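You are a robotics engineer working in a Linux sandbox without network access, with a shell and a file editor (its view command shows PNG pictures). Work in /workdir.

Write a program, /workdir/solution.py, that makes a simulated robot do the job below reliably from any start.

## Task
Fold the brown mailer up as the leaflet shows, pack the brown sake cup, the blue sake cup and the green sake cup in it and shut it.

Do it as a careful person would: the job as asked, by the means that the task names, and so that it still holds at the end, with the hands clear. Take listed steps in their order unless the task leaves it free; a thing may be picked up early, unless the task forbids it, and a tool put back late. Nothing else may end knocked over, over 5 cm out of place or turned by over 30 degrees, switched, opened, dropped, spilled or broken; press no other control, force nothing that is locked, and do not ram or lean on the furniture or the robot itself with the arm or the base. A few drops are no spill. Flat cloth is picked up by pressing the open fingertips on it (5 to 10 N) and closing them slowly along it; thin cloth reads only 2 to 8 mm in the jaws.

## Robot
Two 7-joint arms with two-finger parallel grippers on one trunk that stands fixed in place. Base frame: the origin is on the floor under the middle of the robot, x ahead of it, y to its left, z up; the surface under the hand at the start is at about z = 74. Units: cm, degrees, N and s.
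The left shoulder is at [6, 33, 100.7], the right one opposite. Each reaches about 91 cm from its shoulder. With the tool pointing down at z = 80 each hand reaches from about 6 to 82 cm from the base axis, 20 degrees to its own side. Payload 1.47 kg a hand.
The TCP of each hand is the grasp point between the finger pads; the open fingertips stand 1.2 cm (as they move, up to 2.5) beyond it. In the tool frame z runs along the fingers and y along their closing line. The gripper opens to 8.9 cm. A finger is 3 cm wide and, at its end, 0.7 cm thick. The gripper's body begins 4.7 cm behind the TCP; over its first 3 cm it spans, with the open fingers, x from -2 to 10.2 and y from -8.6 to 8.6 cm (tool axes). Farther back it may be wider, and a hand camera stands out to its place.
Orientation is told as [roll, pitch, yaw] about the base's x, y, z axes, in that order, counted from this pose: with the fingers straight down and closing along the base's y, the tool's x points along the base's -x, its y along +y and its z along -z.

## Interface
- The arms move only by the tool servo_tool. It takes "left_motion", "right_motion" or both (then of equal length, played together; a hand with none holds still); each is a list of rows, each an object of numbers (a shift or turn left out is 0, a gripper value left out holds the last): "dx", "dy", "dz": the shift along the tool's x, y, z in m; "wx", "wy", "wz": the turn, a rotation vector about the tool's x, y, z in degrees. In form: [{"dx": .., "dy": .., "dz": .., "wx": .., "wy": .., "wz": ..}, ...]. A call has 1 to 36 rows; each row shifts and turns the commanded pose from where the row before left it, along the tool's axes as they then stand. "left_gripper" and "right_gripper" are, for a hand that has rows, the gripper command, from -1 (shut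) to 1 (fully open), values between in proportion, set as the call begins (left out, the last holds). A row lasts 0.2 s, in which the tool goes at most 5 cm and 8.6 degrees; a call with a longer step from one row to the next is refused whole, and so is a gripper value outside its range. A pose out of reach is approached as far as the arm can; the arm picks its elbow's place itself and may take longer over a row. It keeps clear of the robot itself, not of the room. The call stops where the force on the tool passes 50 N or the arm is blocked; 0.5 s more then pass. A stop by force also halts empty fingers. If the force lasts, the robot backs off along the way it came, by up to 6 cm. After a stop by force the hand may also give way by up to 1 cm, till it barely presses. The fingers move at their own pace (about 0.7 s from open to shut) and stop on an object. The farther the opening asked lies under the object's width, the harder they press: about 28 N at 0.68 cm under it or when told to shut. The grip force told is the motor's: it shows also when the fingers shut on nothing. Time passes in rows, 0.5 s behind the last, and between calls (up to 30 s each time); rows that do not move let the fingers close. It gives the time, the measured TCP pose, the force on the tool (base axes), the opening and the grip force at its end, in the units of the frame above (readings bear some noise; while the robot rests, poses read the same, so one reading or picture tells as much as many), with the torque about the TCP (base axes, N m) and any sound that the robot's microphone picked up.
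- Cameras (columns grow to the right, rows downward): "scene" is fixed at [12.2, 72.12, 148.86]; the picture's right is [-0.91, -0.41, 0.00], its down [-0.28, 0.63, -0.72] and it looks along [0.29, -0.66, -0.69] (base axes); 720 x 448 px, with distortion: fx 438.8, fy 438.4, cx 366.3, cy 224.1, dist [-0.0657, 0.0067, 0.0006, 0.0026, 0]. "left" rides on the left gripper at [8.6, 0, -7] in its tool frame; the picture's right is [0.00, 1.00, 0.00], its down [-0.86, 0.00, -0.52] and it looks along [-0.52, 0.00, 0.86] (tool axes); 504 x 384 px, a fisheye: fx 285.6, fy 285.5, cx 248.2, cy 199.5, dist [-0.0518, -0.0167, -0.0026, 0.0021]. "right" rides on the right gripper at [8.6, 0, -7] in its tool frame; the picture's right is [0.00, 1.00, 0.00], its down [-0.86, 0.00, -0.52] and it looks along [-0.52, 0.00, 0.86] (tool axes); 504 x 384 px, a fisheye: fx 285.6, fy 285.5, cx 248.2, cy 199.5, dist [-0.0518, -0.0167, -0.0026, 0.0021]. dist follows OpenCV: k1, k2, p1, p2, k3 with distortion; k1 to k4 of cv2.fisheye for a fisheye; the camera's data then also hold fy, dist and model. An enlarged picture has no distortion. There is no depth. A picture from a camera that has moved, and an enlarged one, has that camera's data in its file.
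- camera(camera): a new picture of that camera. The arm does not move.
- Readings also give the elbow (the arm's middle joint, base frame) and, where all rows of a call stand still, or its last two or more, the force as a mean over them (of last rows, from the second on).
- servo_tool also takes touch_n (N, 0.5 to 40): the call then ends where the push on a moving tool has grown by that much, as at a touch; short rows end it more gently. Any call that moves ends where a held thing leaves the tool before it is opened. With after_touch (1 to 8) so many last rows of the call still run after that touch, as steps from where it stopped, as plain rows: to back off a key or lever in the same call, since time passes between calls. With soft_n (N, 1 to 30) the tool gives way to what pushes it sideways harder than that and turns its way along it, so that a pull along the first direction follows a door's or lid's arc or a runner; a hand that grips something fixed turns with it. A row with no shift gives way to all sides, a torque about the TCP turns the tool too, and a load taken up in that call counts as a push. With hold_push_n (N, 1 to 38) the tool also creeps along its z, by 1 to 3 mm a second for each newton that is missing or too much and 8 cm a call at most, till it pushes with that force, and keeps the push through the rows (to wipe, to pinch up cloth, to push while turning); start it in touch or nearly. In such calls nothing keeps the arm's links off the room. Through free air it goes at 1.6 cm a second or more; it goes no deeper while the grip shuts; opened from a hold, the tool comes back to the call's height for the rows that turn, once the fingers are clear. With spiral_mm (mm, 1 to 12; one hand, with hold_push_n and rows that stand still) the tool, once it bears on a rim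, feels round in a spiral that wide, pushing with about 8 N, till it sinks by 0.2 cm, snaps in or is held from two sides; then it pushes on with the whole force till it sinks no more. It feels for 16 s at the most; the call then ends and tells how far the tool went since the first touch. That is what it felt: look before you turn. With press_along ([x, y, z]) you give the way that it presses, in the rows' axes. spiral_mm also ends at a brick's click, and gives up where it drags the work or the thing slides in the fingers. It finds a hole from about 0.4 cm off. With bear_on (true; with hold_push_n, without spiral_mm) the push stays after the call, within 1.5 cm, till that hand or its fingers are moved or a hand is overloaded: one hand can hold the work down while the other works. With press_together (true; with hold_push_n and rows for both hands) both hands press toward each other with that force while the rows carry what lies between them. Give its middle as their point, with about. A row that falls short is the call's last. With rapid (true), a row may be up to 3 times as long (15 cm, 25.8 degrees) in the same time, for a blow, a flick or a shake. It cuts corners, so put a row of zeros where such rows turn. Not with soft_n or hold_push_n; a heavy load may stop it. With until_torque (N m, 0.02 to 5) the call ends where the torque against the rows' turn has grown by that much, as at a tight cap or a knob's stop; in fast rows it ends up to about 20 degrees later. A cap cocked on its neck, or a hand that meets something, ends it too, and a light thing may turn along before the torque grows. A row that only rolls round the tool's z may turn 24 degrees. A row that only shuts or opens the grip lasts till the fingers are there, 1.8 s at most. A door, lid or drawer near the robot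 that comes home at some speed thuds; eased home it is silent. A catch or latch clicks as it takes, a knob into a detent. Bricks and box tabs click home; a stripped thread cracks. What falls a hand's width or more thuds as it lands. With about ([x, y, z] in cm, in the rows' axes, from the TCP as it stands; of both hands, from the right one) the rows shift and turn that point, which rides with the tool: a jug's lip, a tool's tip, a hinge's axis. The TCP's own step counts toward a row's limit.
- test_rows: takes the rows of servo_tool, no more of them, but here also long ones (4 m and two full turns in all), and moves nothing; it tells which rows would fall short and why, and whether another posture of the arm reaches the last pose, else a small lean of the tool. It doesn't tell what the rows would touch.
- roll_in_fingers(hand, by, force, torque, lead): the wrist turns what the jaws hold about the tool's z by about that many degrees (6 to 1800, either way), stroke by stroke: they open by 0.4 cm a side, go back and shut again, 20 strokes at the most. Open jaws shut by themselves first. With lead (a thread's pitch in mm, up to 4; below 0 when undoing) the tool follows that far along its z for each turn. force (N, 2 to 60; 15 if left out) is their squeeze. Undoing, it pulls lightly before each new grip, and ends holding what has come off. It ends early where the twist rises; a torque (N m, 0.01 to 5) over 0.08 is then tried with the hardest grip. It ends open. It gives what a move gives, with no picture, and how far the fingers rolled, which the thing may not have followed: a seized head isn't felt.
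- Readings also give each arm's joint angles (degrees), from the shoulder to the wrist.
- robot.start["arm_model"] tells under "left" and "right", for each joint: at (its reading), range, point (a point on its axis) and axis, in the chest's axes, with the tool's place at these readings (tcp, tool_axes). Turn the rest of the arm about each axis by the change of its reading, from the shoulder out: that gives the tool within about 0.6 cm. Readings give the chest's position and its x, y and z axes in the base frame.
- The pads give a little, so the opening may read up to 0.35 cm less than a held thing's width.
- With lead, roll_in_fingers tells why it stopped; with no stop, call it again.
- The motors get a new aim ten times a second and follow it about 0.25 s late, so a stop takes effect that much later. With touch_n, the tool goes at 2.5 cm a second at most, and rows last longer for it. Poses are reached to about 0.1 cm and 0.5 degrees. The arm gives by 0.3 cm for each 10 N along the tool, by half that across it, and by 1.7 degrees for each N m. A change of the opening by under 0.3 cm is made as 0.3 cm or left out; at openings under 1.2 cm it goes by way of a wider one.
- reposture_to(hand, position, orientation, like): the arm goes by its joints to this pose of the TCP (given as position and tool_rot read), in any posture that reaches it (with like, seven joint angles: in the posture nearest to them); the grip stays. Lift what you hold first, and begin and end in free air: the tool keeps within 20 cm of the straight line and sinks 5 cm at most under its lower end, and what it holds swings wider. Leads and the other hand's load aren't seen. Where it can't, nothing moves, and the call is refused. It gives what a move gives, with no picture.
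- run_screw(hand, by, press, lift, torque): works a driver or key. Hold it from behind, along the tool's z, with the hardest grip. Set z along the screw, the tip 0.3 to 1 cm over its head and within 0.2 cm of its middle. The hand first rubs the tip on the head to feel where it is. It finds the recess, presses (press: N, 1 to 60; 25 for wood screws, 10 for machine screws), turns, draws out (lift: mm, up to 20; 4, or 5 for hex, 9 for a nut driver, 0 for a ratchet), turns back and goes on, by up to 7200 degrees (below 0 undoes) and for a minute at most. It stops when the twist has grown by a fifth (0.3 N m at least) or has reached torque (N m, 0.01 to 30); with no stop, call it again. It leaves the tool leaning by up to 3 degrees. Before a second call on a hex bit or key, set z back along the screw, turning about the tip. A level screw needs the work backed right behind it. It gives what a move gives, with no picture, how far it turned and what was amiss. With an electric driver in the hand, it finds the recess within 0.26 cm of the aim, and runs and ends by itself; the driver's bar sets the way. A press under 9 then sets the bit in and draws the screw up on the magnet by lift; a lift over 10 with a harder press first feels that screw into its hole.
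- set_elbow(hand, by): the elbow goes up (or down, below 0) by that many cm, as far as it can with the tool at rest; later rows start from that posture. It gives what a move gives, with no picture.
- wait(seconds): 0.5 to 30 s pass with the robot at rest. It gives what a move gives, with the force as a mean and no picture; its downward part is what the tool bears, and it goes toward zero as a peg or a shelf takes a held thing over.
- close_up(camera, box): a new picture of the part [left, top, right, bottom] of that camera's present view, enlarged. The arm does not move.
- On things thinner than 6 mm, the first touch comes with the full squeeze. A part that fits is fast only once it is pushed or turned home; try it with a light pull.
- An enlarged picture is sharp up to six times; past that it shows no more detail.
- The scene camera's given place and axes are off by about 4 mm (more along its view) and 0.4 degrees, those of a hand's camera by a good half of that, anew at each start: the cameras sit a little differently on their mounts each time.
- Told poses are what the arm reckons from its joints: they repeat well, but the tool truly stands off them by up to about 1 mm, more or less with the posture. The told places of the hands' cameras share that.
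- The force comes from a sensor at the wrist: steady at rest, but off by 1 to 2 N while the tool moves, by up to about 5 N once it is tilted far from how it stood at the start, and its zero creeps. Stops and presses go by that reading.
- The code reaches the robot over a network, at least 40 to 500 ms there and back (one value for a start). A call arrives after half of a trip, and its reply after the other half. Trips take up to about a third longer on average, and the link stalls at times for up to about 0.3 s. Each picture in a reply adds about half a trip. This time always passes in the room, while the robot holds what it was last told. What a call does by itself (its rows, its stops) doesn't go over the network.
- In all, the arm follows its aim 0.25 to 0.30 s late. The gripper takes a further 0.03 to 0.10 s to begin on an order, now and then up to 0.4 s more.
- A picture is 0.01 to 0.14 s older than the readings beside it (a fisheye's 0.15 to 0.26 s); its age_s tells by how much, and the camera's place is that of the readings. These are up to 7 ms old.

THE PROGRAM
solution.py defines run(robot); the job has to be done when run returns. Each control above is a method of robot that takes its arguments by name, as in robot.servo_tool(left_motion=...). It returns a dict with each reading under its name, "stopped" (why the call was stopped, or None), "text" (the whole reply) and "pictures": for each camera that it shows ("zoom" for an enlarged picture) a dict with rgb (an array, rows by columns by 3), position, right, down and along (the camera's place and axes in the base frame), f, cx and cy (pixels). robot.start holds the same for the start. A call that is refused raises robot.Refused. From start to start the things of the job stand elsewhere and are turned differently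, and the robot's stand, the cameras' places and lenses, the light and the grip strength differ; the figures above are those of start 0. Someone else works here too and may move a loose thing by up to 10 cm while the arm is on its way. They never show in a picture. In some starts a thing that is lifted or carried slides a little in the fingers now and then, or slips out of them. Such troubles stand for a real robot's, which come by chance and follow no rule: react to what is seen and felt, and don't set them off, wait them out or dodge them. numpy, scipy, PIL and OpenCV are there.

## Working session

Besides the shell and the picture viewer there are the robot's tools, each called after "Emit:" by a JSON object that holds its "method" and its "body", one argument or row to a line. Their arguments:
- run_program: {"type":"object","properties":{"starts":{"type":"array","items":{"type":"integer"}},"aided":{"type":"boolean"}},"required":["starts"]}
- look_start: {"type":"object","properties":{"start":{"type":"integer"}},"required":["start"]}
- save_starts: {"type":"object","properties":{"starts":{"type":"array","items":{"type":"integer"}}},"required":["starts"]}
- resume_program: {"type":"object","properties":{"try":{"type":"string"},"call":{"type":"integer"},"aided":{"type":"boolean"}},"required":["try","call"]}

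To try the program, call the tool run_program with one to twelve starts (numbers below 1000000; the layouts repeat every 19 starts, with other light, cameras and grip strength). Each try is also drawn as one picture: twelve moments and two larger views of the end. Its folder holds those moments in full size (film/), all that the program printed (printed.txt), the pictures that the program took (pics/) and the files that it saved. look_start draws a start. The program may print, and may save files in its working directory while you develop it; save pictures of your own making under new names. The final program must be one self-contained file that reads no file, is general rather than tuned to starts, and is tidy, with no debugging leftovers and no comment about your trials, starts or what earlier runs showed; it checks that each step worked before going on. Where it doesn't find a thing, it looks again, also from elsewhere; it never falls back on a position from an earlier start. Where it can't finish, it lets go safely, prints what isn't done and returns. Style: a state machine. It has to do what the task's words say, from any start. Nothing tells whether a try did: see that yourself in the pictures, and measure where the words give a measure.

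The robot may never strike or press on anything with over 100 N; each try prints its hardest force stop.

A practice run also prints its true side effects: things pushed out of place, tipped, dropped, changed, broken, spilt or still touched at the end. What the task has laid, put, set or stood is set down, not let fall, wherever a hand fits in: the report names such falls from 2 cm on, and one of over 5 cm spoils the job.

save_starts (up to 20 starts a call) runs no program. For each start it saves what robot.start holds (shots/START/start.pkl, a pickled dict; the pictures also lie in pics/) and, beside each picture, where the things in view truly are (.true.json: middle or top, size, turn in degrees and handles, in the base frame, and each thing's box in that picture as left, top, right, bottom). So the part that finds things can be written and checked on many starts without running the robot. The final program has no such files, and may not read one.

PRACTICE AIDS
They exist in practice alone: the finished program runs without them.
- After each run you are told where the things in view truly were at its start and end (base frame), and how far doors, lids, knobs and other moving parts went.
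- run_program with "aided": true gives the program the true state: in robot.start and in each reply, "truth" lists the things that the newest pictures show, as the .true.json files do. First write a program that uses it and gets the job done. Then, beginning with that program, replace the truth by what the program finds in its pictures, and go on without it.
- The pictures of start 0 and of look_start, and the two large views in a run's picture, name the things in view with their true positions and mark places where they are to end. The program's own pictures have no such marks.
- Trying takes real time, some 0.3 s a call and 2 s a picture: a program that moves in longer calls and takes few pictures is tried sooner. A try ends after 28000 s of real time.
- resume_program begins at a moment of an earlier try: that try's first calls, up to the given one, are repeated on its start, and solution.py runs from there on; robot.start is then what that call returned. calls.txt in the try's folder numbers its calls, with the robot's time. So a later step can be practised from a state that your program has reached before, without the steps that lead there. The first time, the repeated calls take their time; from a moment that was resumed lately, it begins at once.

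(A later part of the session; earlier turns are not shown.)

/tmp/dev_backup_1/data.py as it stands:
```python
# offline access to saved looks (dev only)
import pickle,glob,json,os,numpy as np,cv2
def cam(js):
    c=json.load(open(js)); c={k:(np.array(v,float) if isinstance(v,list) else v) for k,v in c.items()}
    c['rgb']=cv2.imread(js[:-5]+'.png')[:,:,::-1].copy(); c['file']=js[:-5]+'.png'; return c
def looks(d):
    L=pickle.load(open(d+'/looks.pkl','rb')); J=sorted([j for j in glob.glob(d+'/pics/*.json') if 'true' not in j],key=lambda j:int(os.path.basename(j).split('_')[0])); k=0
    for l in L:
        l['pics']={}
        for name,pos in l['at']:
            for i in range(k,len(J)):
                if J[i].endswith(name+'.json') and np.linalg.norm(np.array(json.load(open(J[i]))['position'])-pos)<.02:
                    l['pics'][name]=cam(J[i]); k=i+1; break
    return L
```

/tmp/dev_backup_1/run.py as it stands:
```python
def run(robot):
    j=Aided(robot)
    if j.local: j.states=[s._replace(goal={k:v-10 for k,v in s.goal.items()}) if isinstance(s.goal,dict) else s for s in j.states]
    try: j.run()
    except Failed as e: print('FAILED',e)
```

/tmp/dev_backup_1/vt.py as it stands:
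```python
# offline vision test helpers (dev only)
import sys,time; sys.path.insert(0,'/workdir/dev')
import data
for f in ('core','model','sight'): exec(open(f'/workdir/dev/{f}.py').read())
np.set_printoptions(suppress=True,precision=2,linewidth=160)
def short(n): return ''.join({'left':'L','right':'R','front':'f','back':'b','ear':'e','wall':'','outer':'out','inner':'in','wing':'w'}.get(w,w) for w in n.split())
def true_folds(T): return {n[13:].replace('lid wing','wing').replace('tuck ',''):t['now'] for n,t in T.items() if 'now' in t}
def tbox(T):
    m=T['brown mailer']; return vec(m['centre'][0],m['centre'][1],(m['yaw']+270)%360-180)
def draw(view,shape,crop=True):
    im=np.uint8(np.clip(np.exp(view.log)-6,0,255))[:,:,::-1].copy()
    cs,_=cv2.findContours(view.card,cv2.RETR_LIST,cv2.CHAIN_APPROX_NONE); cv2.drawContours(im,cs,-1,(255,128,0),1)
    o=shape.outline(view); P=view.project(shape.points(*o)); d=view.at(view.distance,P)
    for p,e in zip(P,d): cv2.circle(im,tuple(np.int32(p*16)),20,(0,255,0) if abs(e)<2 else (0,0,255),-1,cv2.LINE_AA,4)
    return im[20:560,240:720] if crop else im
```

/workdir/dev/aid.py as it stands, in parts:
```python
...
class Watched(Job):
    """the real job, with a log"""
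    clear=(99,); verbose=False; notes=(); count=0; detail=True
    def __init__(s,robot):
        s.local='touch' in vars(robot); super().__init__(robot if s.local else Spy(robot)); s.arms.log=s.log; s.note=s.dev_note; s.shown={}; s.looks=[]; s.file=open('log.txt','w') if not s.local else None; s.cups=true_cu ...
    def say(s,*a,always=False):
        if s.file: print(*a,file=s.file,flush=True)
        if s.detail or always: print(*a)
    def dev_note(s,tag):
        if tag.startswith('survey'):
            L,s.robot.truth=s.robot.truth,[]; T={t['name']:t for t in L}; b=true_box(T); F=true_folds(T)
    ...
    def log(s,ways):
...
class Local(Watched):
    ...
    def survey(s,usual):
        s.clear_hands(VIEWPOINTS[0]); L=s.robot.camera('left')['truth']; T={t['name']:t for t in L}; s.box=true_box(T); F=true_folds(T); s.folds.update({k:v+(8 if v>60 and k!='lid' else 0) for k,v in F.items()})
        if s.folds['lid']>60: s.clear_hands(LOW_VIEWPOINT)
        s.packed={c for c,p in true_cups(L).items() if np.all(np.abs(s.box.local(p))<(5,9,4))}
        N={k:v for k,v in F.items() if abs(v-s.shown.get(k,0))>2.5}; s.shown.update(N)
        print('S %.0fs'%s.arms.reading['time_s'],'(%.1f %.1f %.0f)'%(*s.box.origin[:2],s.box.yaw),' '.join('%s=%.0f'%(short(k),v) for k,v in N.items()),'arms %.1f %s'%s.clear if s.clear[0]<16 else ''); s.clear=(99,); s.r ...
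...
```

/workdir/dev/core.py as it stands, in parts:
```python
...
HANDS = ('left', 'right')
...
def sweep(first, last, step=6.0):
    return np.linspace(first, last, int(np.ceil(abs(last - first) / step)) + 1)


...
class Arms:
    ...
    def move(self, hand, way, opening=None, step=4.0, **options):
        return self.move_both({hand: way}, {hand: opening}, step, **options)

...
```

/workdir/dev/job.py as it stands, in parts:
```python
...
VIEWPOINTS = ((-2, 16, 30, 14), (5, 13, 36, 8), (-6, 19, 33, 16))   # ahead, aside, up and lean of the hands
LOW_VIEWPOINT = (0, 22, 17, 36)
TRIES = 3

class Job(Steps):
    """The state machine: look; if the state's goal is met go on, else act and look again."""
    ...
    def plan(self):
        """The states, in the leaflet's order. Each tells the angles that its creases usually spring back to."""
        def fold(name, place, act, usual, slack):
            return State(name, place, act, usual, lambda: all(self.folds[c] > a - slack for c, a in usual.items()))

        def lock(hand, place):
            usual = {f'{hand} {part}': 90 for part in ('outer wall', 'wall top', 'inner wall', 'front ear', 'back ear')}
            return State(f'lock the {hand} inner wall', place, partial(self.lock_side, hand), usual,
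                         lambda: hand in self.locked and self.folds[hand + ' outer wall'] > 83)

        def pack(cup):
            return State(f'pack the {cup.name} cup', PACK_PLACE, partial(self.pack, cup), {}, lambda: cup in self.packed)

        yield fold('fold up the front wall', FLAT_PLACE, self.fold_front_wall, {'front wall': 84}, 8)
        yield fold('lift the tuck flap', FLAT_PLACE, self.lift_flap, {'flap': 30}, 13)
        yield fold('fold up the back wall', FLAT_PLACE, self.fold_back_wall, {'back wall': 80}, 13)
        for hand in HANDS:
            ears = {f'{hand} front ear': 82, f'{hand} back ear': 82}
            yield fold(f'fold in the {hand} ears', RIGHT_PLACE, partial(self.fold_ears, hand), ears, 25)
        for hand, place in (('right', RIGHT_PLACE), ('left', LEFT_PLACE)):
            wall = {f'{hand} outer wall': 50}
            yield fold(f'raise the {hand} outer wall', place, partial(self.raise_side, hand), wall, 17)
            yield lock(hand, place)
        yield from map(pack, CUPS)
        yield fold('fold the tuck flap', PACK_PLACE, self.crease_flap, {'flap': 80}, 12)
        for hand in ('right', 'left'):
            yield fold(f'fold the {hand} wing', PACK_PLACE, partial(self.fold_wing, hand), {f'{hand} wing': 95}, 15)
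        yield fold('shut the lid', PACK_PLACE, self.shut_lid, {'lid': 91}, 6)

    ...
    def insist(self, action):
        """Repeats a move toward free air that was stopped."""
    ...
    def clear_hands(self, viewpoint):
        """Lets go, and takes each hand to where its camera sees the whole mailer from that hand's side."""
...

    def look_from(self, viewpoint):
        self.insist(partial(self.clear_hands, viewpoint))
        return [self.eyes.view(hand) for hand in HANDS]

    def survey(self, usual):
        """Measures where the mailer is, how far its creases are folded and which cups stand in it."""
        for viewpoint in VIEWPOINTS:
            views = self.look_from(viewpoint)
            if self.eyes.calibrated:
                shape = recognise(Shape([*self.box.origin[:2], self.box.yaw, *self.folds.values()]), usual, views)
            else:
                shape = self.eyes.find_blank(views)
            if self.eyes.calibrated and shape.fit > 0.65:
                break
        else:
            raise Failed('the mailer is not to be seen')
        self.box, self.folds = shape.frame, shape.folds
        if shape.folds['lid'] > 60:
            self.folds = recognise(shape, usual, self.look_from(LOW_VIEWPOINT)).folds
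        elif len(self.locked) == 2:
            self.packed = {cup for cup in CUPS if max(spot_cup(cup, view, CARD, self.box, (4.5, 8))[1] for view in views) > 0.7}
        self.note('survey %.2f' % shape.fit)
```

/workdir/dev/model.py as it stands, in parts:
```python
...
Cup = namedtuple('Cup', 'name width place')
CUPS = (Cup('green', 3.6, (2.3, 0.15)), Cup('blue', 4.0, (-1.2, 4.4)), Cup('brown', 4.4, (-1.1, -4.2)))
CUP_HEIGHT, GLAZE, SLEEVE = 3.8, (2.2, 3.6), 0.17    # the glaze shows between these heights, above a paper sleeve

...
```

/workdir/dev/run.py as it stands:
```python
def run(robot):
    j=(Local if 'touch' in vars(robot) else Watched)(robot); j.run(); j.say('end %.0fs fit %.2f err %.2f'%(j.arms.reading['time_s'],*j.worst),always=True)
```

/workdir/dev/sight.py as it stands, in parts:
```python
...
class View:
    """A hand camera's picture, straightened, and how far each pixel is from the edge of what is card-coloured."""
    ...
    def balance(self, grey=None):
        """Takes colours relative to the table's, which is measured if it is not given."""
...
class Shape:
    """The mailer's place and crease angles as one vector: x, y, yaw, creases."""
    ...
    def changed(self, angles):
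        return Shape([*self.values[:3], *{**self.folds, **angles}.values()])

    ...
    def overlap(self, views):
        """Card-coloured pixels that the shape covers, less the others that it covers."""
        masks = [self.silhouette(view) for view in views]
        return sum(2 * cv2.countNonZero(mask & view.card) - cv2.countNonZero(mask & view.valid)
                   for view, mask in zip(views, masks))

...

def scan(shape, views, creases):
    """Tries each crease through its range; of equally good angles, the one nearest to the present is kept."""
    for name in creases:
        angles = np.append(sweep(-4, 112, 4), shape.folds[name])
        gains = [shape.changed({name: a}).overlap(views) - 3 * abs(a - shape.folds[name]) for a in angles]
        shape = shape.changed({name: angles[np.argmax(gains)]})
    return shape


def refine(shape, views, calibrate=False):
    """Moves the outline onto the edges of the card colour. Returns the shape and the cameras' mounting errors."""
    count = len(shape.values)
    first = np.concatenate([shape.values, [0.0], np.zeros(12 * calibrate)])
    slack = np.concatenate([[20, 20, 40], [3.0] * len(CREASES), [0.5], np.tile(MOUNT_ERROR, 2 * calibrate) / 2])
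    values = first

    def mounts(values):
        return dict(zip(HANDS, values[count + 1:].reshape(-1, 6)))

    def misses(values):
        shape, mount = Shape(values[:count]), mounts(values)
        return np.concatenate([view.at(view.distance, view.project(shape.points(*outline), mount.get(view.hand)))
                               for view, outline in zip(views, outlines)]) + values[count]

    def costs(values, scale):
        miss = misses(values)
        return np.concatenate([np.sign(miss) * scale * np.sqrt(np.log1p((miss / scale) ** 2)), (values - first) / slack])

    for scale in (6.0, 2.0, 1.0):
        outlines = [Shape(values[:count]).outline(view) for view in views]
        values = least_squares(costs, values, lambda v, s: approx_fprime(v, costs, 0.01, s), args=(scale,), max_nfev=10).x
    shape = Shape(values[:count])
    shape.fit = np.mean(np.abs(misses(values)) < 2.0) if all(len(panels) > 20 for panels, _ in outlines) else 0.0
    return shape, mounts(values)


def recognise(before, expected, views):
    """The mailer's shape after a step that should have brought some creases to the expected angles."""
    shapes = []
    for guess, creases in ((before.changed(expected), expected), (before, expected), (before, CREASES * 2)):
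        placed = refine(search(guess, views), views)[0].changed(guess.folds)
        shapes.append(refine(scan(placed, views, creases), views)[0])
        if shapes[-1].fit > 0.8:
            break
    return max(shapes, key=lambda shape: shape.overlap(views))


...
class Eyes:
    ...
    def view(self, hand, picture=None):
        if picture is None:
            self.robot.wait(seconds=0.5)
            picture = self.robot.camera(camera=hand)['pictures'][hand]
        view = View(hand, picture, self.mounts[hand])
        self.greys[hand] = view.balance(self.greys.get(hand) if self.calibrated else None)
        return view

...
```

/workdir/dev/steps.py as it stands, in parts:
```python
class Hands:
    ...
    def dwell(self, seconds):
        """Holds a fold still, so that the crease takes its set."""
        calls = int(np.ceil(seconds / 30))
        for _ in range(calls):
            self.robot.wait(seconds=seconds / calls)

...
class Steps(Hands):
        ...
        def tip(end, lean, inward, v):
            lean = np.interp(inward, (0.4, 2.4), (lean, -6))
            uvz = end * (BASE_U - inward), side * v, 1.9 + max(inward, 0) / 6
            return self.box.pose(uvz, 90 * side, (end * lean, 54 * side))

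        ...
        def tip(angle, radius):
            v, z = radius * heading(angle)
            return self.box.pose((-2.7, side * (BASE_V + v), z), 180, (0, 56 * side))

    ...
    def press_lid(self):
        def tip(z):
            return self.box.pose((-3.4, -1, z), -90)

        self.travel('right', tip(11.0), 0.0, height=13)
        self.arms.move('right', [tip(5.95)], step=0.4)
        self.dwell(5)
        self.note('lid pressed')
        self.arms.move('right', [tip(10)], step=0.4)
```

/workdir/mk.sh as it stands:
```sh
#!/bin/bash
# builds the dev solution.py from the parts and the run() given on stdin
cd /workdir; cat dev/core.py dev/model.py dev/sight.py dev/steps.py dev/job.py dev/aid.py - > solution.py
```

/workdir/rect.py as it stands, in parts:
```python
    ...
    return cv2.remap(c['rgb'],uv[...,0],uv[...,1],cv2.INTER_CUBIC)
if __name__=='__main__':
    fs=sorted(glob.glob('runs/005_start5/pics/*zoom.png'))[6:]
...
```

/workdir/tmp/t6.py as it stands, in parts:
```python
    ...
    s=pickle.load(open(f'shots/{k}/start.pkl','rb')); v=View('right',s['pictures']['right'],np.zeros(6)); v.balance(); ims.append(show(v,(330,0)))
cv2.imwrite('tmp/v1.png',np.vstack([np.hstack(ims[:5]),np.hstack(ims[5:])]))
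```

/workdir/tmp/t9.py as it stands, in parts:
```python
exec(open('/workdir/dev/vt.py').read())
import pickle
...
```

Emit:
{"method": "run_program", "body": {
  "starts": [73],
  "aided": true
}}

```text
start 73: the program ran to its end; ended at 1130 s after 484 calls; force stops 0; side effects: none; picture: runs/038_start73/film.png
truly, at the start (base frame, cm): brown mailer middle [39.1, 15.5, 74.1], turned -121.0 degrees; sake cup middle [49.3, -20.5, 76.8], turned -91.0 degrees; brown mailer inside top [39.4, 15.3, 74.3], turned -121.0 degrees; sake cup middle [40.8, -20.4, 76.8], turned -91.0 degrees; sake cup middle [32.3, -20.3, 76.8], turned -91.0 degrees; brown mailer back wall middle [46.2, 11.2, 74.1], turned to -0.0 degrees (shut 90.0, open 0.0); brown mailer left back ear middle [52.1, 21.4, 74.1], turned to 0.0 degrees (shut 90.0, open 0.0); brown mailer left outer wall middle [45.7, 26.7, 74.1], turned to -0.0 degrees (shut 90.0, open 0.0); brown mailer front wall middle [32.0, 19.7, 74.1], turned to 0.0 degrees (shut 90.0, open 0.0); brown mailer left wall top middle [47.5, 29.7, 74.1], turned to -0.0 degrees (shut 90.0, open 0.0); brown mailer left front ear middle [38.1, 29.8, 74.1], turned to -0.0 degrees (shut 90.0, open 0.0); brown mailer lid middle [53.2, 7.1, 74.1], turned to -0.0 degrees (shut 90.0, open 0.0); brown mailer left lid wing middle [58.8, 16.5, 74.1], turned to 0.0 degrees (shut 90.0, open 0.0); brown mailer right back ear middle [40.1, 1.2, 74.1], turned to 0.0 degrees (shut 90.0, open 0.0); brown mailer right outer wall middle [32.4, 4.3, 74.1], turned to -0.0 degrees (shut 90.0, open 0.0); brown mailer left inner wall middle [49.2, 32.6, 74.1], turned to -0.0 degrees (shut 90.0, open 0.0)
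truly, at the end (base frame, cm): brown mailer right wall top middle [42.0, -2.5, 80.5], turned to 86.2 degrees (shut 90.0, open 0.0); brown mailer left wall top middle [41.9, 16.6, 80.4], turned to 94.0 degrees (shut 90.0, open 0.0); order board middle [40.8, -20.4, 74.4], turned -91.0 degrees; brown mailer right outer wall middle [42.0, -2.8, 77.3], turned to 89.6 degrees (shut 90.0, open 0.0); brown mailer left outer wall middle [41.9, 16.9, 77.3], turned to 89.6 degrees (shut 90.0, open 0.0); brown mailer right inner wall middle [42.0, -2.1, 77.4], turned to 93.1 degrees (shut 90.0, open 0.0); brown mailer left inner wall middle [41.9, 16.2, 77.3], turned to 85.3 degrees (shut 90.0, open 0.0); brown mailer lid middle [42.0, 7.1, 80.2], turned to 91.4 degrees (shut 90.0, open 0.0); brown mailer front wall middle [36.7, 7.0, 77.3], turned to 89.2 degrees (shut 90.0, open 0.0); yellow towel middle [59.8, 53.6, 75.7], its own corners [[54.7, 54.0, 74.1], [50.2, 58.2, 76.4], [63.2, 55.5, 74.1], [64.6, 43.8, 74.3]], 26% lying open; mailer leaflet middle [80.1, 15.9, 87.3], turned -81.0 degrees
truly, parts that move: brown mailer back wall turns from 90 (shut) to 0 (open) degrees: -0 at the start, -0 to 138.3 on the way, 91.2 at the end; brown mailer left back ear turns from 90 (shut) to 0 (open) degrees: 0 at the start, -5.4 to 133.6 on the way, 89.5 at the end; brown mailer left outer wall turns from 90 (shut) to 0 (open) degrees: -0 at the start, -0 to 90.4 on the way, 89.6 at the end; brown mailer front wall turns from 90 (shut) to 0 (open) degrees: 0 at the start, 0 to 139.5 on the way, 89.2 at the end; brown mailer left wall top turns from 90 (shut) to 0 (open) degrees: -0 at the start, -0 to 98.3 on the way, 94 at the end; brown mailer left front ear turns from 90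 (shut) to 0 (open) degrees: -0 at the start, -9.4 to 143.8 on the way, 89.4 at the end; brown mailer lid turns from 90 (shut) to 0 (open) degrees: -0 at the start, -1.4 to 91.5 on the way, 91.4 at the end; brown mailer left lid wing turns from 90 (shut) to 0 (open) degrees: 0 at the start, -0.8 to 163.6 on the way, 94.6 at the end
10s (39.1 15.5 -31) q95    
40s (36.2 15.0 -1) q97    
152s (36.1 14.9 -1) q97  f=82  arms 13.4 t89 L6 R6
214s (36.2 14.9 -0) q97  flap=28  
332s (36.0 14.9 -0) q92  b=82  
355s (42.2 19.9 -0) q93    
423s (42.3 19.8 -0) q92  b=75 Lfe=82(85) Lbe=83(77)  
487s (42.4 19.9 -0) q93  Rfe=82(84) Rbe=84(78)  
546s (42.4 19.9 -0) q89  Rout=52(51)  
   597.2 heard: click
611s (42.2 19.9 -0) q89  f=88 b=87 Rout=111(90) Rtop=9(86) Rin=6(93)  
639s (46.1 5.9 0) q93    
696s (46.2 5.8 0) q93  Lout=47 Ltop=7(9) Lin=7(1)  
   744.1 heard: click
761s (46.3 5.8 0) q93  lid=7(2) Lfe=90(89) Lbe=89 Lout=91(90) Ltop=90(94) Lin=90(85)  
783s (41.7 7.0 0) q90    
   cup seen [ 32.1 -20.4   0.5] [ 32.2 -20.4   1.2] 1.00 [ 32.3 -20.3  76.8]
   cup down 0.32
824s (41.7 7.1 -0) q89  Rout=103(90) Rtop=18(86) Rin=14(93) gr 
   cup seen [ 40.8 -20.6   0.5] [ 40.8 -20.5   1.2] 0.97 [ 40.8 -20.4  76.8]
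   cup down 0.37
865s (41.7 7.1 -0) q90   blgr 
   cup seen [ 49.5 -20.6   0.5] [ 49.2 -20.5   1.3] 0.98 [ 49.3 -20.5  76.8]
   cup down 0.36
905s (41.7 7.1 -0) q90   blgrbr 
945s (42.0 7.1 0) q92  flap=74(77) Rout=95(90) Rtop=24(86) Rin=21(93)  
1002s (42.2 7.1 0) q91  Rw=96(93)  
1056s (42.0 7.1 1) q91  Lbe=83 Lw=95(95)  arms 13.0 t1049 L3 R4
1128s (41.9 7.1 1) q00  lid=91 Rout=88(90) Rtop=44(86) Rin=33(93)  
end 1128s fit 0.89 err 0.09
```

```bash
cd /workdir
ls runs/038_start73 runs/038_start73/film | tr '\n' ' '
```

```text
runs/038_start73: calls.txt film film.png log.txt looks.pkl pics printed.txt solution.py  runs/038_start73/film: 00_0s.png 01_51s.png 02_75s.png 03_153s.png 04_190s.png 05_268s.png 06_350s.png 07_489s.png 08_622s.png 09_854s.png 10_1002s.png 11_1130s.png 
```

View /workdir/runs/038_start73/film.png

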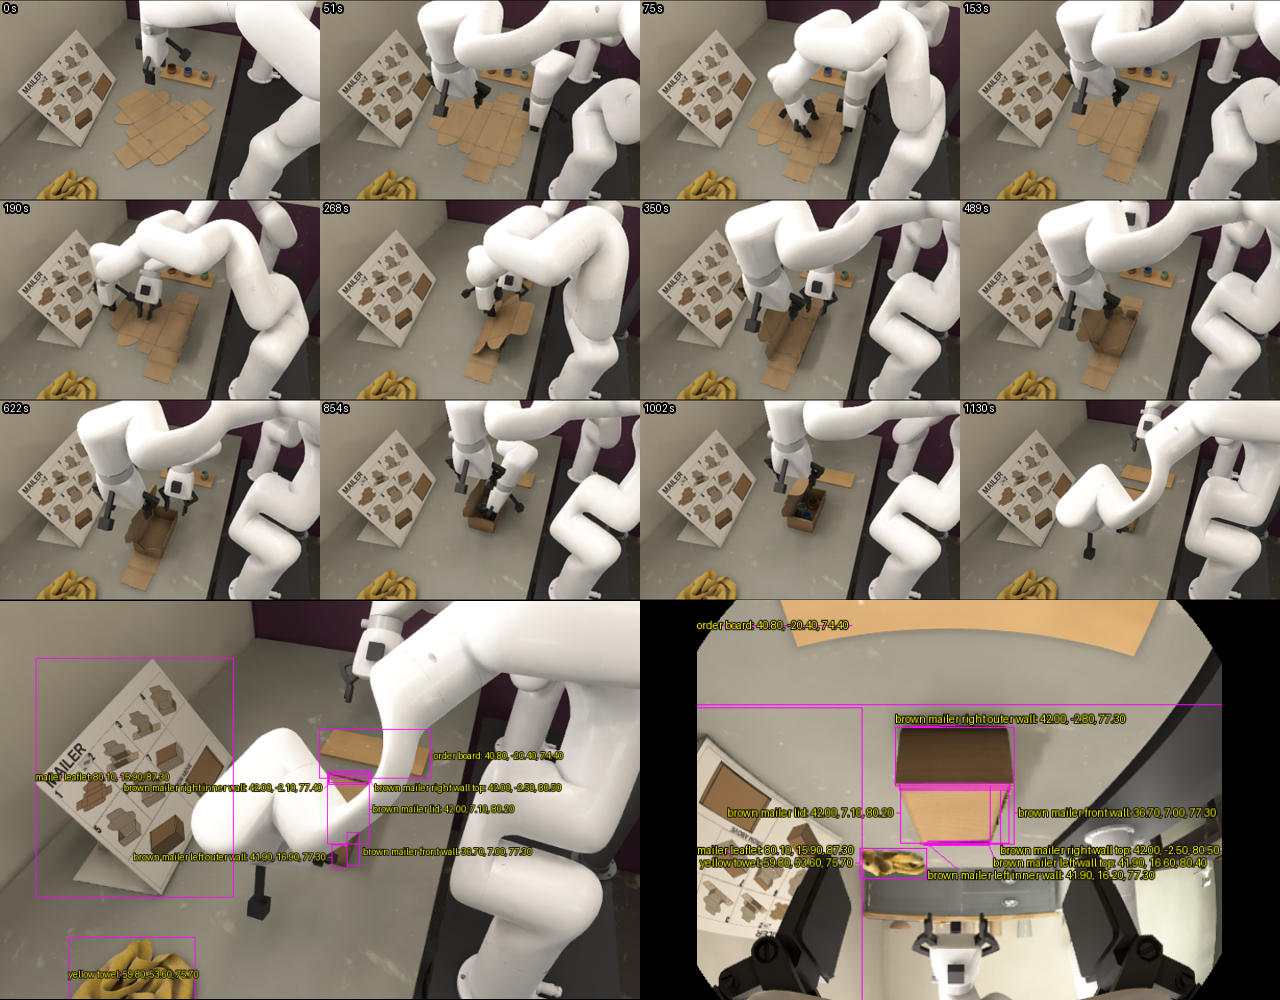

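```bash
cd /workdir && python3 - <<'E'
def sub(path,*pairs):
    s=open(path).read()
    for a,b in pairs:
        assert s.count(a)==1,(path,a,s.count(a)); s=s.replace(a,b)
    open(path,'w').write(s)
sub('dev/sight.py',("sweep(-4, 112, 4)","sweep(0, 100, 4)"),
("""    shapes = []
    for guess, creases in""","""    best = None
    for guess, creases in"""),
("""        shapes.append(refine(scan(placed, views, creases), views)[0])
        if shapes[-1].fit > 0.8:
            break
    return max(shapes, key=lambda shape: shape.overlap(views))""","""        shape = refine(scan(placed, views, creases), views)[0]
        if best is None or shape.overlap(views) > best.overlap(views) + 500:
            best = shape
        if best.fit > 0.85:
            break
    return best"""))
sub('dev/job.py',("""            usual = {f'{hand} {part}': 90 for part in ('outer wall', 'wall top', 'inner wall', 'front ear', 'back ear')}
""","""            parts = 'outer wall', 'wall top', 'inner wall', 'front ear', 'back ear'
            usual = dict.fromkeys(['front wall', 'back wall', *(f'{hand} {part}' for part in parts)], 89)
"""))
sub('dev/model.py',("(2.2, 3.6)","(2.35, 3.75)"))
s=open('dev/data.py').read()
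s=s.replace("l['pics']={}","l['pics']={}; l['all']=[]").replace("l['pics'][name]=cam(J[i]); k=i+1","l['pics'][name]=cam(J[i]); l['all'].append((name,l['pics'][name])); k=i+1")
open('dev/data.py','w').write(s)
E
cat > dev/replay.py <<'E'
# re-runs the recognition on a run's saved surveys (dev only): python3 dev/replay.py runs/xxx
exec(open('/workdir/dev/vt.py').read())
for f in ('steps','job'): exec(open(f'/workdir/dev/{f}.py').read())
J=Job.__new__(Job); USUAL={s.name:s.usual for s in J.plan()}
def views(l,pics):
    V=[View(h,p,l['mounts'][h]) for h,p in pics]; [v.balance(l['greys'][v.hand]) for v in V]; return V
def replay(d):
    L=data.looks(d); s=Shape([*L[0]['box'],*L[0]['folds'].values()]); shown={}
    for i,l in enumerate(L[1:],1):
        low=l['folds']['lid']>60; V=views(l,l['all'][-4:-2] if low else l['all'][-2:]); T={t['name']:t for t in l['truth']}; F=true_folds(T)
        slid=np.abs(s.values[:3]-l['box']).max()>2.2; U={} if slid else USUAL[l['state']]
        s=recognise(Shape([*l['box'],*s.values[3:]]),U,V)
        if low: s=recognise(s,U,views(l,l['all'][-2:]))
        N={k:v for k,v in s.folds.items() if abs(v-shown.get(k,0))>6}; shown.update(N)
        print(i,'q%.2f'%s.fit,' '.join('%s=%.0f'%(short(k),v)+('(%.0f)'%F[k] if k in F else '') for k,v in N.items()),end=' | ')
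    print(); return L,s
if __name__=='__main__' and len(sys.argv)>1:
    for d in sys.argv[1:]: replay(d)
E
cat > tmp/t10.py <<'E'
exec(open('/workdir/dev/replay.py').read())
L,s=replay('runs/038_start73'); l=L[-1]; V=views(l,l['all'][-2:]); W=views(l,l['all'][-4:-2])
for X in (V,W): print([(a,s.changed({'lid':a}).overlap(X)-s.overlap(X)) for a in (74,78,82,84,86,88,90,92,96)])
print(recognise(s.changed({'lid':78}),{'lid':78},V).folds['lid'])
cv2.imwrite('tmp/v1.png',np.hstack([draw(v,s) for v in V]+[draw(V[0],s.changed({'lid':78}))]))
E
python3 tmp/t10.py
```

```text
1 q0.97  | 2 q0.97 f=82 | 3 q0.97 flap=28 | 4 q0.92 b=82 | 5 q0.93  | 6 q0.92 b=75 Lfe=82(85) Lbe=83(77) | 7 q0.93 Rfe=82(84) Rbe=83(78) | 8 q0.89 Rout=52(51) | 9 q0.91 f=88 b=87 Rfe=88(89) Rout=90(90) Rtop=89(86) Rin=89(93) | 10 q0.94  | 11 q0.95 Lout=47 Ltop=6(9) Lin=8(1) Rfe=82(89) | 12 q0.94 lid=7(2) Lfe=89(89) Lout=91(90) Ltop=89(94) Lin=89(85) | 13 q0.91  | 14 q0.90  | 15 q0.90  | 16 q0.91  | 17 q0.92 flap=74(77) | 18 q0.91 Rw=94(93) | 19 q0.92 Lw=99(95) | 20 q0.80 lid=86 flap=83 | 
[(74, -2417), (78, -1466), (82, -620), (84, -254), (86, -16), (88, 20), (90, 20), (92, 20), (96, 20)]
[(74, -3353), (78, -2175), (82, -1026), (84, -508), (86, 1), (88, -47), (90, -49), (92, -49), (96, -49)]
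86.22407119667712
```

View /workdir/tmp/v1.png

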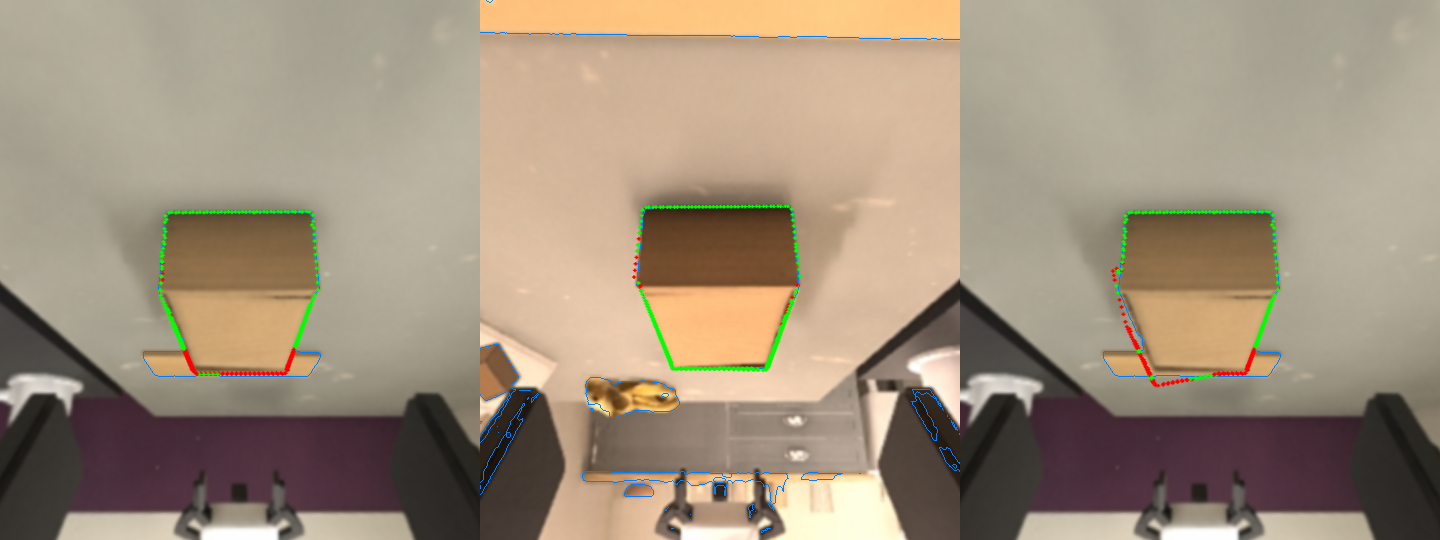

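```bash
cd /workdir && cat > dev/ed.py <<'E'
def sub(path,*pairs):
    s=open(path).read()
    for a,b in pairs:
        assert s.count(a)==1,(path,a,s.count(a)); s=s.replace(a,b)
    open(path,'w').write(s)
E
python3 - <<'E'
import sys; sys.path.insert(0,'dev')
from ed import sub
s=open('dev/sight.py').read()
a=s.index("def scan("); b=s.index("def refine(")
s=s[:a]+'''def scan(shape, views, creases, usual):
    """Tries each crease through its range. The usual angle stands unless another one is clearly better."""
    for name in creases:
        angles = [usual[name], shape.folds[name], *sweep(0, 100, 4)]
        gains = [shape.changed({name: a}).overlap(views) + 250 * (a == usual[name]) - abs(a - usual[name]) for a in angles]
        shape = shape.changed({name: angles[np.argmax(gains)]})
    return shape


'''+s[b:]
open('dev/sight.py','w').write(s)
sub('dev/sight.py',("""        shape = refine(scan(placed, views, creases), views)[0]
""","""        refined = refine(scan(placed, views, creases, guess.folds), views)[0]
        shape, fit = scan(refined, views, expected, guess.folds), refined.fit
"""),("""            best = shape
""","""            best, best.fit = shape, fit
"""))
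sub('dev/job.py',("LOW_VIEWPOINT = (0, 22, 17, 36)\n",""),("""        if shape.folds['lid'] > 60:
            self.folds = recognise(shape, usual, self.look_from(LOW_VIEWPOINT)).folds
        elif len(self.locked) == 2:
""","""        if len(self.locked) == 2:
"""),("{'lid': 91}, 6)","{'lid': 91}, 4)"),("""    def look_from(self, viewpoint):
        self.insist(partial(self.clear_hands, viewpoint))
        return [self.eyes.view(hand) for hand in HANDS]

""",""),("""            views = self.look_from(viewpoint)
""","""            self.insist(partial(self.clear_hands, viewpoint))
            views = [self.eyes.view(hand) for hand in HANDS]
"""))
sub('dev/aid.py',("        if s.folds['lid']>60: s.clear_hands(LOW_VIEWPOINT)\n",""))
sub('dev/model.py',("CUPS = (Cup('green', 3.6, (2.3, 0.15)), Cup('blue', 4.0, (-1.2, 4.4)), Cup('brown', 4.4, (-1.1, -4.2)))","CUPS = (Cup('brown', 4.4, (1.7, -4.0)), Cup('blue', 4.0, (1.9, 4.2)), Cup('green', 3.6, (-1.2, 0.2)))"))
sub('dev/steps.py',("""        self.arms.move('right', [tip(5.95)], step=0.4)
        self.dwell(5)
""","""        self.arms.move('right', [tip(5.9)], step=0.4, touch_n=18.0)
        self.dwell(5)
"""))
sub('dev/replay.py',("        if low: s=recognise(s,U,views(l,l['all'][-2:]))\n",""),("low=l['folds']['lid']>60;","low=l['folds']['lid']>60 and '038' in d;"))
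E
(./sim.sh "ctr=(35,16),yaw=0,views=None" | cut -c1-200 | tail -22) & python3 dev/replay.py runs/038_start73; sed -i 's/^        if i>=12.*//' tmp/t7.py; python3 tmp/t7.py | grep done; wait
```

```text
1 q0.97  | 2 q0.97 f=84 | 3 q0.97 flap=30 | 4 q0.92 b=82 | 5 q0.93  | 6 q0.92 b=75 Lfe=82(85) Lbe=82(77) | 7 q0.93 Rfe=82(84) Rbe=82(78) | 8 q0.89 Rout=52(51) | 9 q0.91 b=87 Lin=7 Rfe=89(89) Rbe=89(89) Rout=89(90) Rtop=89(86) Rin=89(93) | 10 q0.94  | 11 q0.95 Lout=47 | 12 q0.95 f=91 lid=7(2) Lfe=89(89) Lbe=89 Lout=89(90) Ltop=89(94) Lin=89(85) | 13 q0.92  | 14 q0.90  | 15 q0.91  | 16 q0.91  | 17 q0.92 flap=80(77) | 18 q0.91 Rbe=83 Rw=95(93) | 19 q0.92 Lbe=83 Lw=95(95) | 20 q1.00 lid=91 | 
2 not done: q0.95 [-0.  0.  0.] flap=0 | done: q0.95 flap=30
3 not done: q0.95 [-0.  0.  0.] b=-2 lid=0 | done: q0.93 b=81 lid=1
5 not done: q0.85 [-0. -0.  0.] Lfe=0 Lbe=0 | done: q0.85 Lfe=82 Lbe=82
6 not done: q0.85 [-0. -0. -0.] Rfe=0 Rbe=0 | done: q0.86 Rfe=82 Rbe=82
7 not done: q0.86 [0.   0.01 0.  ] Rout=-4 | done: q0.82 Rout=50
8 not done: q0.81 [-0.01  0.01 -0.03] Rout=38 Rtop=-6 Rin=42 Rfe=90 Rbe=90 f=84 b=72 | done: q0.90 Rout=90 Rtop=94 Rin=85 Rfe=90 Rbe=90 f=89 b=89
10 not done: q0.91 [-0.   -0.01 -0.  ] Lout=-6 | done: q0.94 Lout=44
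11 not done: q0.94 [-0.    0.05  0.01] Lout=41 Ltop=-4 Lin=36 Lfe=90 Lbe=90 f=91 b=88 | done: q0.92 Lout=90 Ltop=94 Lin=85 Lfe=90 Lbe=90 f=92 b=88
   | gap 10.0 Fmax 6  
   cup down -0.19
S 463s (42.0 7.0 0) Ltop=90 
   | gap 5.8 Fmax 6  
   cup down -0.18
S 492s (42.0 7.0 0)  
   | gap 9.9 Fmax 6  NEAR r 21 
S 517s (41.8 7.1 0) flap=78 
   r.ribp|tuck=1.9 | gap 5.5 Fmax 6  
S 555s (41.5 7.3 0) Rw=92 
   r.ribm|Rlidw=2.4 | gap 10.0 Fmax 5  
S 591s (41.5 7.2 0) flap=74 Lw=93 
   l.ribp|Llidw=2.8 r.body|tuck=1.6 | gap 8.4 Fmax 7  
S 631s (41.4 6.8 -0) flap=97 lid=78 b=90 
   | gap 1.7 Fmax 17 t603 l[44 19  8] r[39  6 15] 
S 653s (41.4 6.6 -0) Rw=90 lid=82 
   | gap 2.7 Fmax 17  
S 674s (41.4 6.4 -1) flap=93 lid=85 
   | gap 2.7 Fmax 17  
Stopped: could not shut the lid.
Not done: shut the lid
end 674s fit 1.00 err 0.00Traceback (most recent call last):
  File "/workdir/tmp/t7.py", line 17, in <module>
    c=Cup(*l['goal']); t=tc(l['truth'])[c]-(0,0,75.9)
                         ~~~~~~~~~~~~~~^^^
KeyError: Cup(name='green', width=3.6, place=(2.3, 0.15))
```

```bash
cd /workdir && sed -i 's/count=0; detail=True/count=0; detail=False/; s/s.local=.touch. in vars(robot); super/s.local=s.detail="touch" in vars(robot); super/' dev/aid.py && ./mk.sh < dev/run.py
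```

```text
(no output)
```

Emit:
{"method": "run_program", "body": {
  "starts": [113,105,110],
  "aided": true
}}

```text
start 113: the program ran to its end; ended at 1194 s after 503 calls; force stops 0; side effects: none; picture: runs/039_start113/film.png
truly, at the start (base frame, cm): brown mailer middle [36.2, 19.7, 74.1], turned -70.0 degrees; sake cup middle [46.1, -22.8, 76.8], turned -99.0 degrees; brown mailer inside top [36.6, 19.8, 74.3], turned -70.0 degrees; sake cup middle [37.7, -21.5, 76.8], turned -99.0 degrees; sake cup middle [29.3, -20.2, 76.8], turned -99.0 degrees; order board middle [37.7, -21.5, 74.4], turned -99.0 degrees; brown mailer right inner wall middle [43.0, 1.0, 74.1], turned to -0.0 degrees (shut 90.0, open 0.0); brown mailer back wall middle [44.1, 22.5, 74.1], turned to -0.0 degrees (shut 90.0, open 0.0); brown mailer right wall top middle [41.9, 4.2, 74.1], turned to -0.0 degrees (shut 90.0, open 0.0); brown mailer right back ear middle [47.9, 11.4, 74.1], turned to 0.0 degrees (shut 90.0, open 0.0); brown mailer lid middle [51.7, 25.3, 74.1], turned to -0.0 degrees (shut 90.0, open 0.0); brown mailer right outer wall middle [40.7, 7.5, 74.1], turned to -0.0 degrees (shut 90.0, open 0.0); brown mailer left back ear middle [39.9, 33.5, 74.1], turned to 0.0 degrees (shut 90.0, open 0.0); brown mailer front wall middle [28.5, 16.9, 74.1], turned to 0.0 degrees (shut 90.0, open 0.0); brown mailer right front ear middle [32.6, 5.8, 74.1], turned to -0.0 degrees (shut 90.0, open 0.0); brown mailer right lid wing middle [55.4, 14.9, 74.1], turned to 0.0 degrees (shut 90.0, open 0.0)
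truly, at the end (base frame, cm): brown mailer right wall top middle [41.4, -2.5, 80.4], turned to 92.0 degrees (shut 90.0, open 0.0); brown mailer left wall top middle [41.4, 16.6, 80.4], turned to 94.1 degrees (shut 90.0, open 0.0); brown mailer left lid wing middle [41.6, 15.5, 77.9], turned to 96.0 degrees (shut 90.0, open 0.0); brown mailer right lid wing middle [41.6, -1.4, 77.9], turned to 96.1 degrees (shut 90.0, open 0.0); brown mailer left outer wall middle [41.4, 16.9, 77.3], turned to 89.6 degrees (shut 90.0, open 0.0); brown mailer right outer wall middle [41.5, -2.8, 77.3], turned to 89.6 degrees (shut 90.0, open 0.0); brown mailer right inner wall middle [41.4, -2.1, 77.4], turned to 87.4 degrees (shut 90.0, open 0.0); brown mailer left inner wall middle [41.4, 16.2, 77.3], turned to 85.2 degrees (shut 90.0, open 0.0); brown mailer lid middle [41.5, 7.0, 80.2], turned to 91.4 degrees (shut 90.0, open 0.0); brown mailer front wall middle [36.2, 7.0, 77.3], turned to 89.2 degrees (shut 90.0, open 0.0); brown mailer back wall middle [46.5, 7.0, 77.3], turned to 91.2 degrees (shut 90.0, open 0.0); order board middle [37.7, -21.5, 74.4], turned -99.0 degrees
truly, parts that move: brown mailer right inner wall turns from 90 (shut) to 0 (open) degrees: -0 at the start, -0 to 101.3 on the way, 87.4 at the end; brown mailer back wall turns from 90 (shut) to 0 (open) degrees: -0 at the start, -0 to 139.3 on the way, 91.2 at the end; brown mailer right wall top turns from 90 (shut) to 0 (open) degrees: -0 at the start, -0.4 to 93.2 on the way, 92 at the end; brown mailer right back ear turns from 90 (shut) to 0 (open) degrees: 0 at the start, -6.8 to 136 on the way, 89.5 at the end; brown mailer lid turns from 90 (shut) to 0 (open) degrees: -0 at the start, -2.2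 to 91.5 on the way, 91.4 at the end; brown mailer right outer wall turns from 90 (shut) to 0 (open) degrees: -0 at the start, -0.1 to 92.9 on the way, 89.6 at the end; brown mailer left back ear turns from 90 (shut) to 0 (open) degrees: 0 at the start, -6.8 to 136.5 on the way, 89.5 at the end; brown mailer front wall turns from 90 (shut) to 0 (open) degrees: 0 at the start, 0 to 139.9 on the way, 89.2 at the end
  r 914.9 [-12.4 -27.1   5.1] F [ 0. -1.  0.] e29.4/45 o 0.0 stopped in row 1 (right hand): the held thing left the tool; the commanded pose is now the measured one
Trouble with "pack the green cup": the arm was stopped: stopped in row 1 (right hand): the held thing left the tool; the commanded pose is now the measured one.
end 1191s fit 0.84 err 0.13

start 105: the program ran to its end; ended at 1081 s after 488 calls; force stops 1, the hardest at 50 N; side effects: none; picture: runs/039_start105/film.png
truly, at the start (base frame, cm): brown mailer middle [32.0, 15.6, 74.1], turned -79.0 degrees; sake cup middle [48.1, -20.5, 76.8], turned -90.0 degrees; brown mailer inside top [32.4, 15.7, 74.3], turned -79.0 degrees; sake cup middle [39.6, -20.5, 76.8], turned -90.0 degrees; sake cup middle [31.1, -20.6, 76.8], turned -90.0 degrees; brown mailer right back ear middle [42.3, 5.7, 74.1], turned to 0.0 degrees (shut 90.0, open 0.0); brown mailer right lid wing middle [50.3, 8.0, 74.1], turned to 0.0 degrees (shut 90.0, open 0.0); brown mailer back wall middle [40.2, 17.2, 74.1], turned to -0.0 degrees (shut 90.0, open 0.0); brown mailer lid middle [48.1, 18.8, 74.1], turned to -0.0 degrees (shut 90.0, open 0.0); brown mailer right outer wall middle [34.6, 2.8, 74.1], turned to -0.0 degrees (shut 90.0, open 0.0); brown mailer tuck flap middle [55.8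, 20.3, 74.1], turned to -0.0 degrees (shut 90.0, open 0.0); brown mailer right wall top middle [35.2, -0.6, 74.1], turned to -0.0 degrees (shut 90.0, open 0.0); brown mailer right inner wall middle [35.9, -3.9, 74.1], turned to -0.0 degrees (shut 90.0, open 0.0); brown mailer left lid wing middle [46.0, 29.6, 74.1], turned to 0.0 degrees (shut 90.0, open 0.0); order board middle [39.6, -20.5, 74.4], turned -90.0 degrees; brown mailer left back ear middle [37.7, 28.7, 74.1], turned to 0.0 degrees (shut 90.0, open 0.0)
truly, at the end (base frame, cm): brown mailer right wall top middle [41.7, -2.5, 80.4], turned to 91.8 degrees (shut 90.0, open 0.0); brown mailer left wall top middle [41.6, 16.5, 80.4], turned to 94.2 degrees (shut 90.0, open 0.0); brown mailer right lid wing middle [41.8, -1.5, 77.9], turned to 94.3 degrees (shut 90.0, open 0.0); brown mailer left lid wing middle [41.8, 15.5, 77.9], turned to 96.4 degrees (shut 90.0, open 0.0); brown mailer left outer wall middle [41.6, 16.9, 77.3], turned to 89.6 degrees (shut 90.0, open 0.0); brown mailer right outer wall middle [41.7, -2.8, 77.3], turned to 89.6 degrees (shut 90.0, open 0.0); brown mailer right inner wall middle [41.7, -2.1, 77.4], turned to 87.5 degrees (shut 90.0, open 0.0); brown mailer left inner wall middle [41.6, 16.2, 77.3], turned to 85.2 degrees (shut 90.0, open 0.0); brown mailer lid middle [41.7, 7.0, 80.2], turned to 91.4 degrees (shut 90.0, open 0.0); brown mailer front wall middle [36.5, 7.0, 77.3], turned to 89.2 degrees (shut 90.0, open 0.0); order board middle [39.6, -20.5, 74.4], turned -90.0 degrees; brown mailer back wall middle [46.7, 7.0, 77.3], turned to 91.2 degrees (shut 90.0, open 0.0)
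truly, parts that move: brown mailer right back ear turns from 90 (shut) to 0 (open) degrees: 0 at the start, -6.8 to 137.3 on the way, 89.4 at the end; brown mailer right lid wing turns from 90 (shut) to 0 (open) degrees: 0 at the start, 0 to 164.4 on the way, 94.3 at the end; brown mailer back wall turns from 90 (shut) to 0 (open) degrees: -0 at the start, -0 to 139.3 on the way, 91.2 at the end; brown mailer lid turns from 90 (shut) to 0 (open) degrees: -0 at the start, -2.3 to 91.5 on the way, 91.4 at the end; brown mailer right outer wall turns from 90 (shut) to 0 (open) degrees: -0 at the start, -0.4 to 93 on the way, 89.6 at the end; brown mailer tuck flap turns from 90 (shut) to 0 (open) degrees: -0 at the start, -0 to 136.9 on the way, 88.2 at the end; brown mailer right wall top turns from 90 (shut) to 0 (open) degrees: -0 at the start, -0.4 to 94.5 on the way, 91.8 at the end; brown mailer right inner wall turns from 90 (shut) to 0 (open) degrees: -0 at the start, -0.1 to 108.7 on the way, 87.5 at the end
  l 22.7 [12.3 14.   0.1] F [ 1. -0.  2.] e0.2/0 o 0.04 stopped in row 4 (left hand): the force on the tool passed its limit at 50 N (the readings are from after the 
  r 22.7 [ 12.3 -14.1  -0. ] F [-0. -0.  0.] e0.0/0 o 0.0 stopped in row 4 (left hand): the force on the tool passed its limit at 50 N (the readings are from after the 
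Trouble with "fold up the front wall": the arm was stopped: stopped in row 4 (left hand): the force on the tool passed its limit at 50 N (the readings are from after the stop); the commanded pose is now the measured one.
end 1079s fit 0.88 err 0.13

start 110: the program ran to its end; ended at 1078 s after 472 calls; force stops 0; side effects: none; picture: runs/039_start110/film.png
truly, at the start (base frame, cm): brown mailer middle [40.1, 16.0, 74.1], turned -79.0 degrees; sake cup middle [43.9, -21.7, 76.8], turned -97.0 degrees; brown mailer inside top [40.4, 16.1, 74.3], turned -79.0 degrees; sake cup middle [35.5, -20.6, 76.8], turned -97.0 degrees; sake cup middle [27.1, -19.6, 76.8], turned -97.0 degrees; brown mailer back wall middle [48.2, 17.6, 74.1], turned to -0.0 degrees (shut 90.0, open 0.0); brown mailer right back ear middle [50.4, 6.1, 74.1], turned to 0.0 degrees (shut 90.0, open 0.0); brown mailer right outer wall middle [42.6, 3.2, 74.1], turned to -0.0 degrees (shut 90.0, open 0.0); brown mailer right wall top middle [43.3, -0.2, 74.1], turned to -0.0 degrees (shut 90.0, open 0.0); brown mailer front wall middle [31.9, 14.4, 74.1], turned to 0.0 degrees (shut 90.0, open 0.0); brown mailer lid middle [56.2, 19.2, 74.1], turned to -0.0 degrees (shut 90.0, open 0.0); brown mailer right front ear middle [34.4, 2.9, 74.1], turned to -0.0 degrees (shut 90.0, open 0.0); brown mailer right lid wing middle [58.3, 8.4, 74.1], turned to 0.0 degrees (shut 90.0, open 0.0); order board middle [35.5, -20.6, 74.4], turned -97.0 degrees; brown mailer right inner wall middle [44.0, -3.5, 74.1], turned to -0.0 degrees (shut 90.0, open 0.0); brown mailer left back ear middle [45.7, 29.1, 74.1], turned to 0.0 degrees (shut 90.0, open 0.0)
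truly, at the end (base frame, cm): brown mailer left wall top middle [42.6, 16.4, 80.4], turned to 94.3 degrees (shut 90.0, open 0.0); brown mailer right wall top middle [42.3, -2.6, 80.5], turned to 84.2 degrees (shut 90.0, open 0.0); brown mailer left lid wing middle [42.7, 15.4, 77.9], turned to 95.6 degrees (shut 90.0, open 0.0); brown mailer right lid wing middle [42.4, -1.6, 77.9], turned to 95.2 degrees (shut 90.0, open 0.0); brown mailer left outer wall middle [42.6, 16.8, 77.3], turned to 89.6 degrees (shut 90.0, open 0.0); brown mailer left inner wall middle [42.6, 16.0, 77.3], turned to 85.0 degrees (shut 90.0, open 0.0); brown mailer right outer wall middle [42.3, -2.9, 77.3], turned to 89.6 degrees (shut 90.0, open 0.0); brown mailer right inner wall middle [42.3, -2.2, 77.5], turned to 95.1 degrees (shut 90.0, open 0.0); brown mailer lid middle [42.5, 6.9, 80.2], turned to 91.4 degrees (shut 90.0, open 0.0); brown mailer front wall middle [37.3, 7.0, 77.3], turned to 89.2 degrees (shut 90.0, open 0.0); brown mailer back wall middle [47.5, 6.8, 77.3], turned to 91.2 degrees (shut 90.0, open 0.0); order board middle [35.5, -20.6, 74.4], turned -97.0 degrees; mailer leaflet middle [78.4, 12.5, 87.3], turned -86.0 degrees
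truly, parts that move: brown mailer back wall turns from 90 (shut) to 0 (open) degrees: -0 at the start, -0 to 138 on the way, 91.2 at the end; brown mailer right back ear turns from 90 (shut) to 0 (open) degrees: 0 at the start, -4.9 to 134.8 on the way, 89.4 at the end; brown mailer right outer wall turns from 90 (shut) to 0 (open) degrees: -0 at the start, -0.2 to 93 on the way, 89.6 at the end; brown mailer right wall top turns from 90 (shut) to 0 (open) degrees: -0 at the start, -0.4 to 88.4 on the way, 84.2 at the end; brown mailer front wall turns from 90 (shut) to 0 (open) degrees: 0 at the start, 0 to 138.6 on the way, 89.2 at the end; brown mailer lid turns from 90 (shut) to 0 (open) degrees: -0 at the start, -1.3 to 91.5 on the way, 91.4 at the end; brown mailer right front ear turns from 90 (shut) to 0 (open) degrees: -0 at the start, -7.7 to 140.3 on the way, 89.4 at the end; brown mailer right lid wing turns from 90 (shut) to 0 (open) degrees: 0 at the start, 0 to 166 on the way, 95.2 at the end
end 1075s fit 0.88 err 0.26
```

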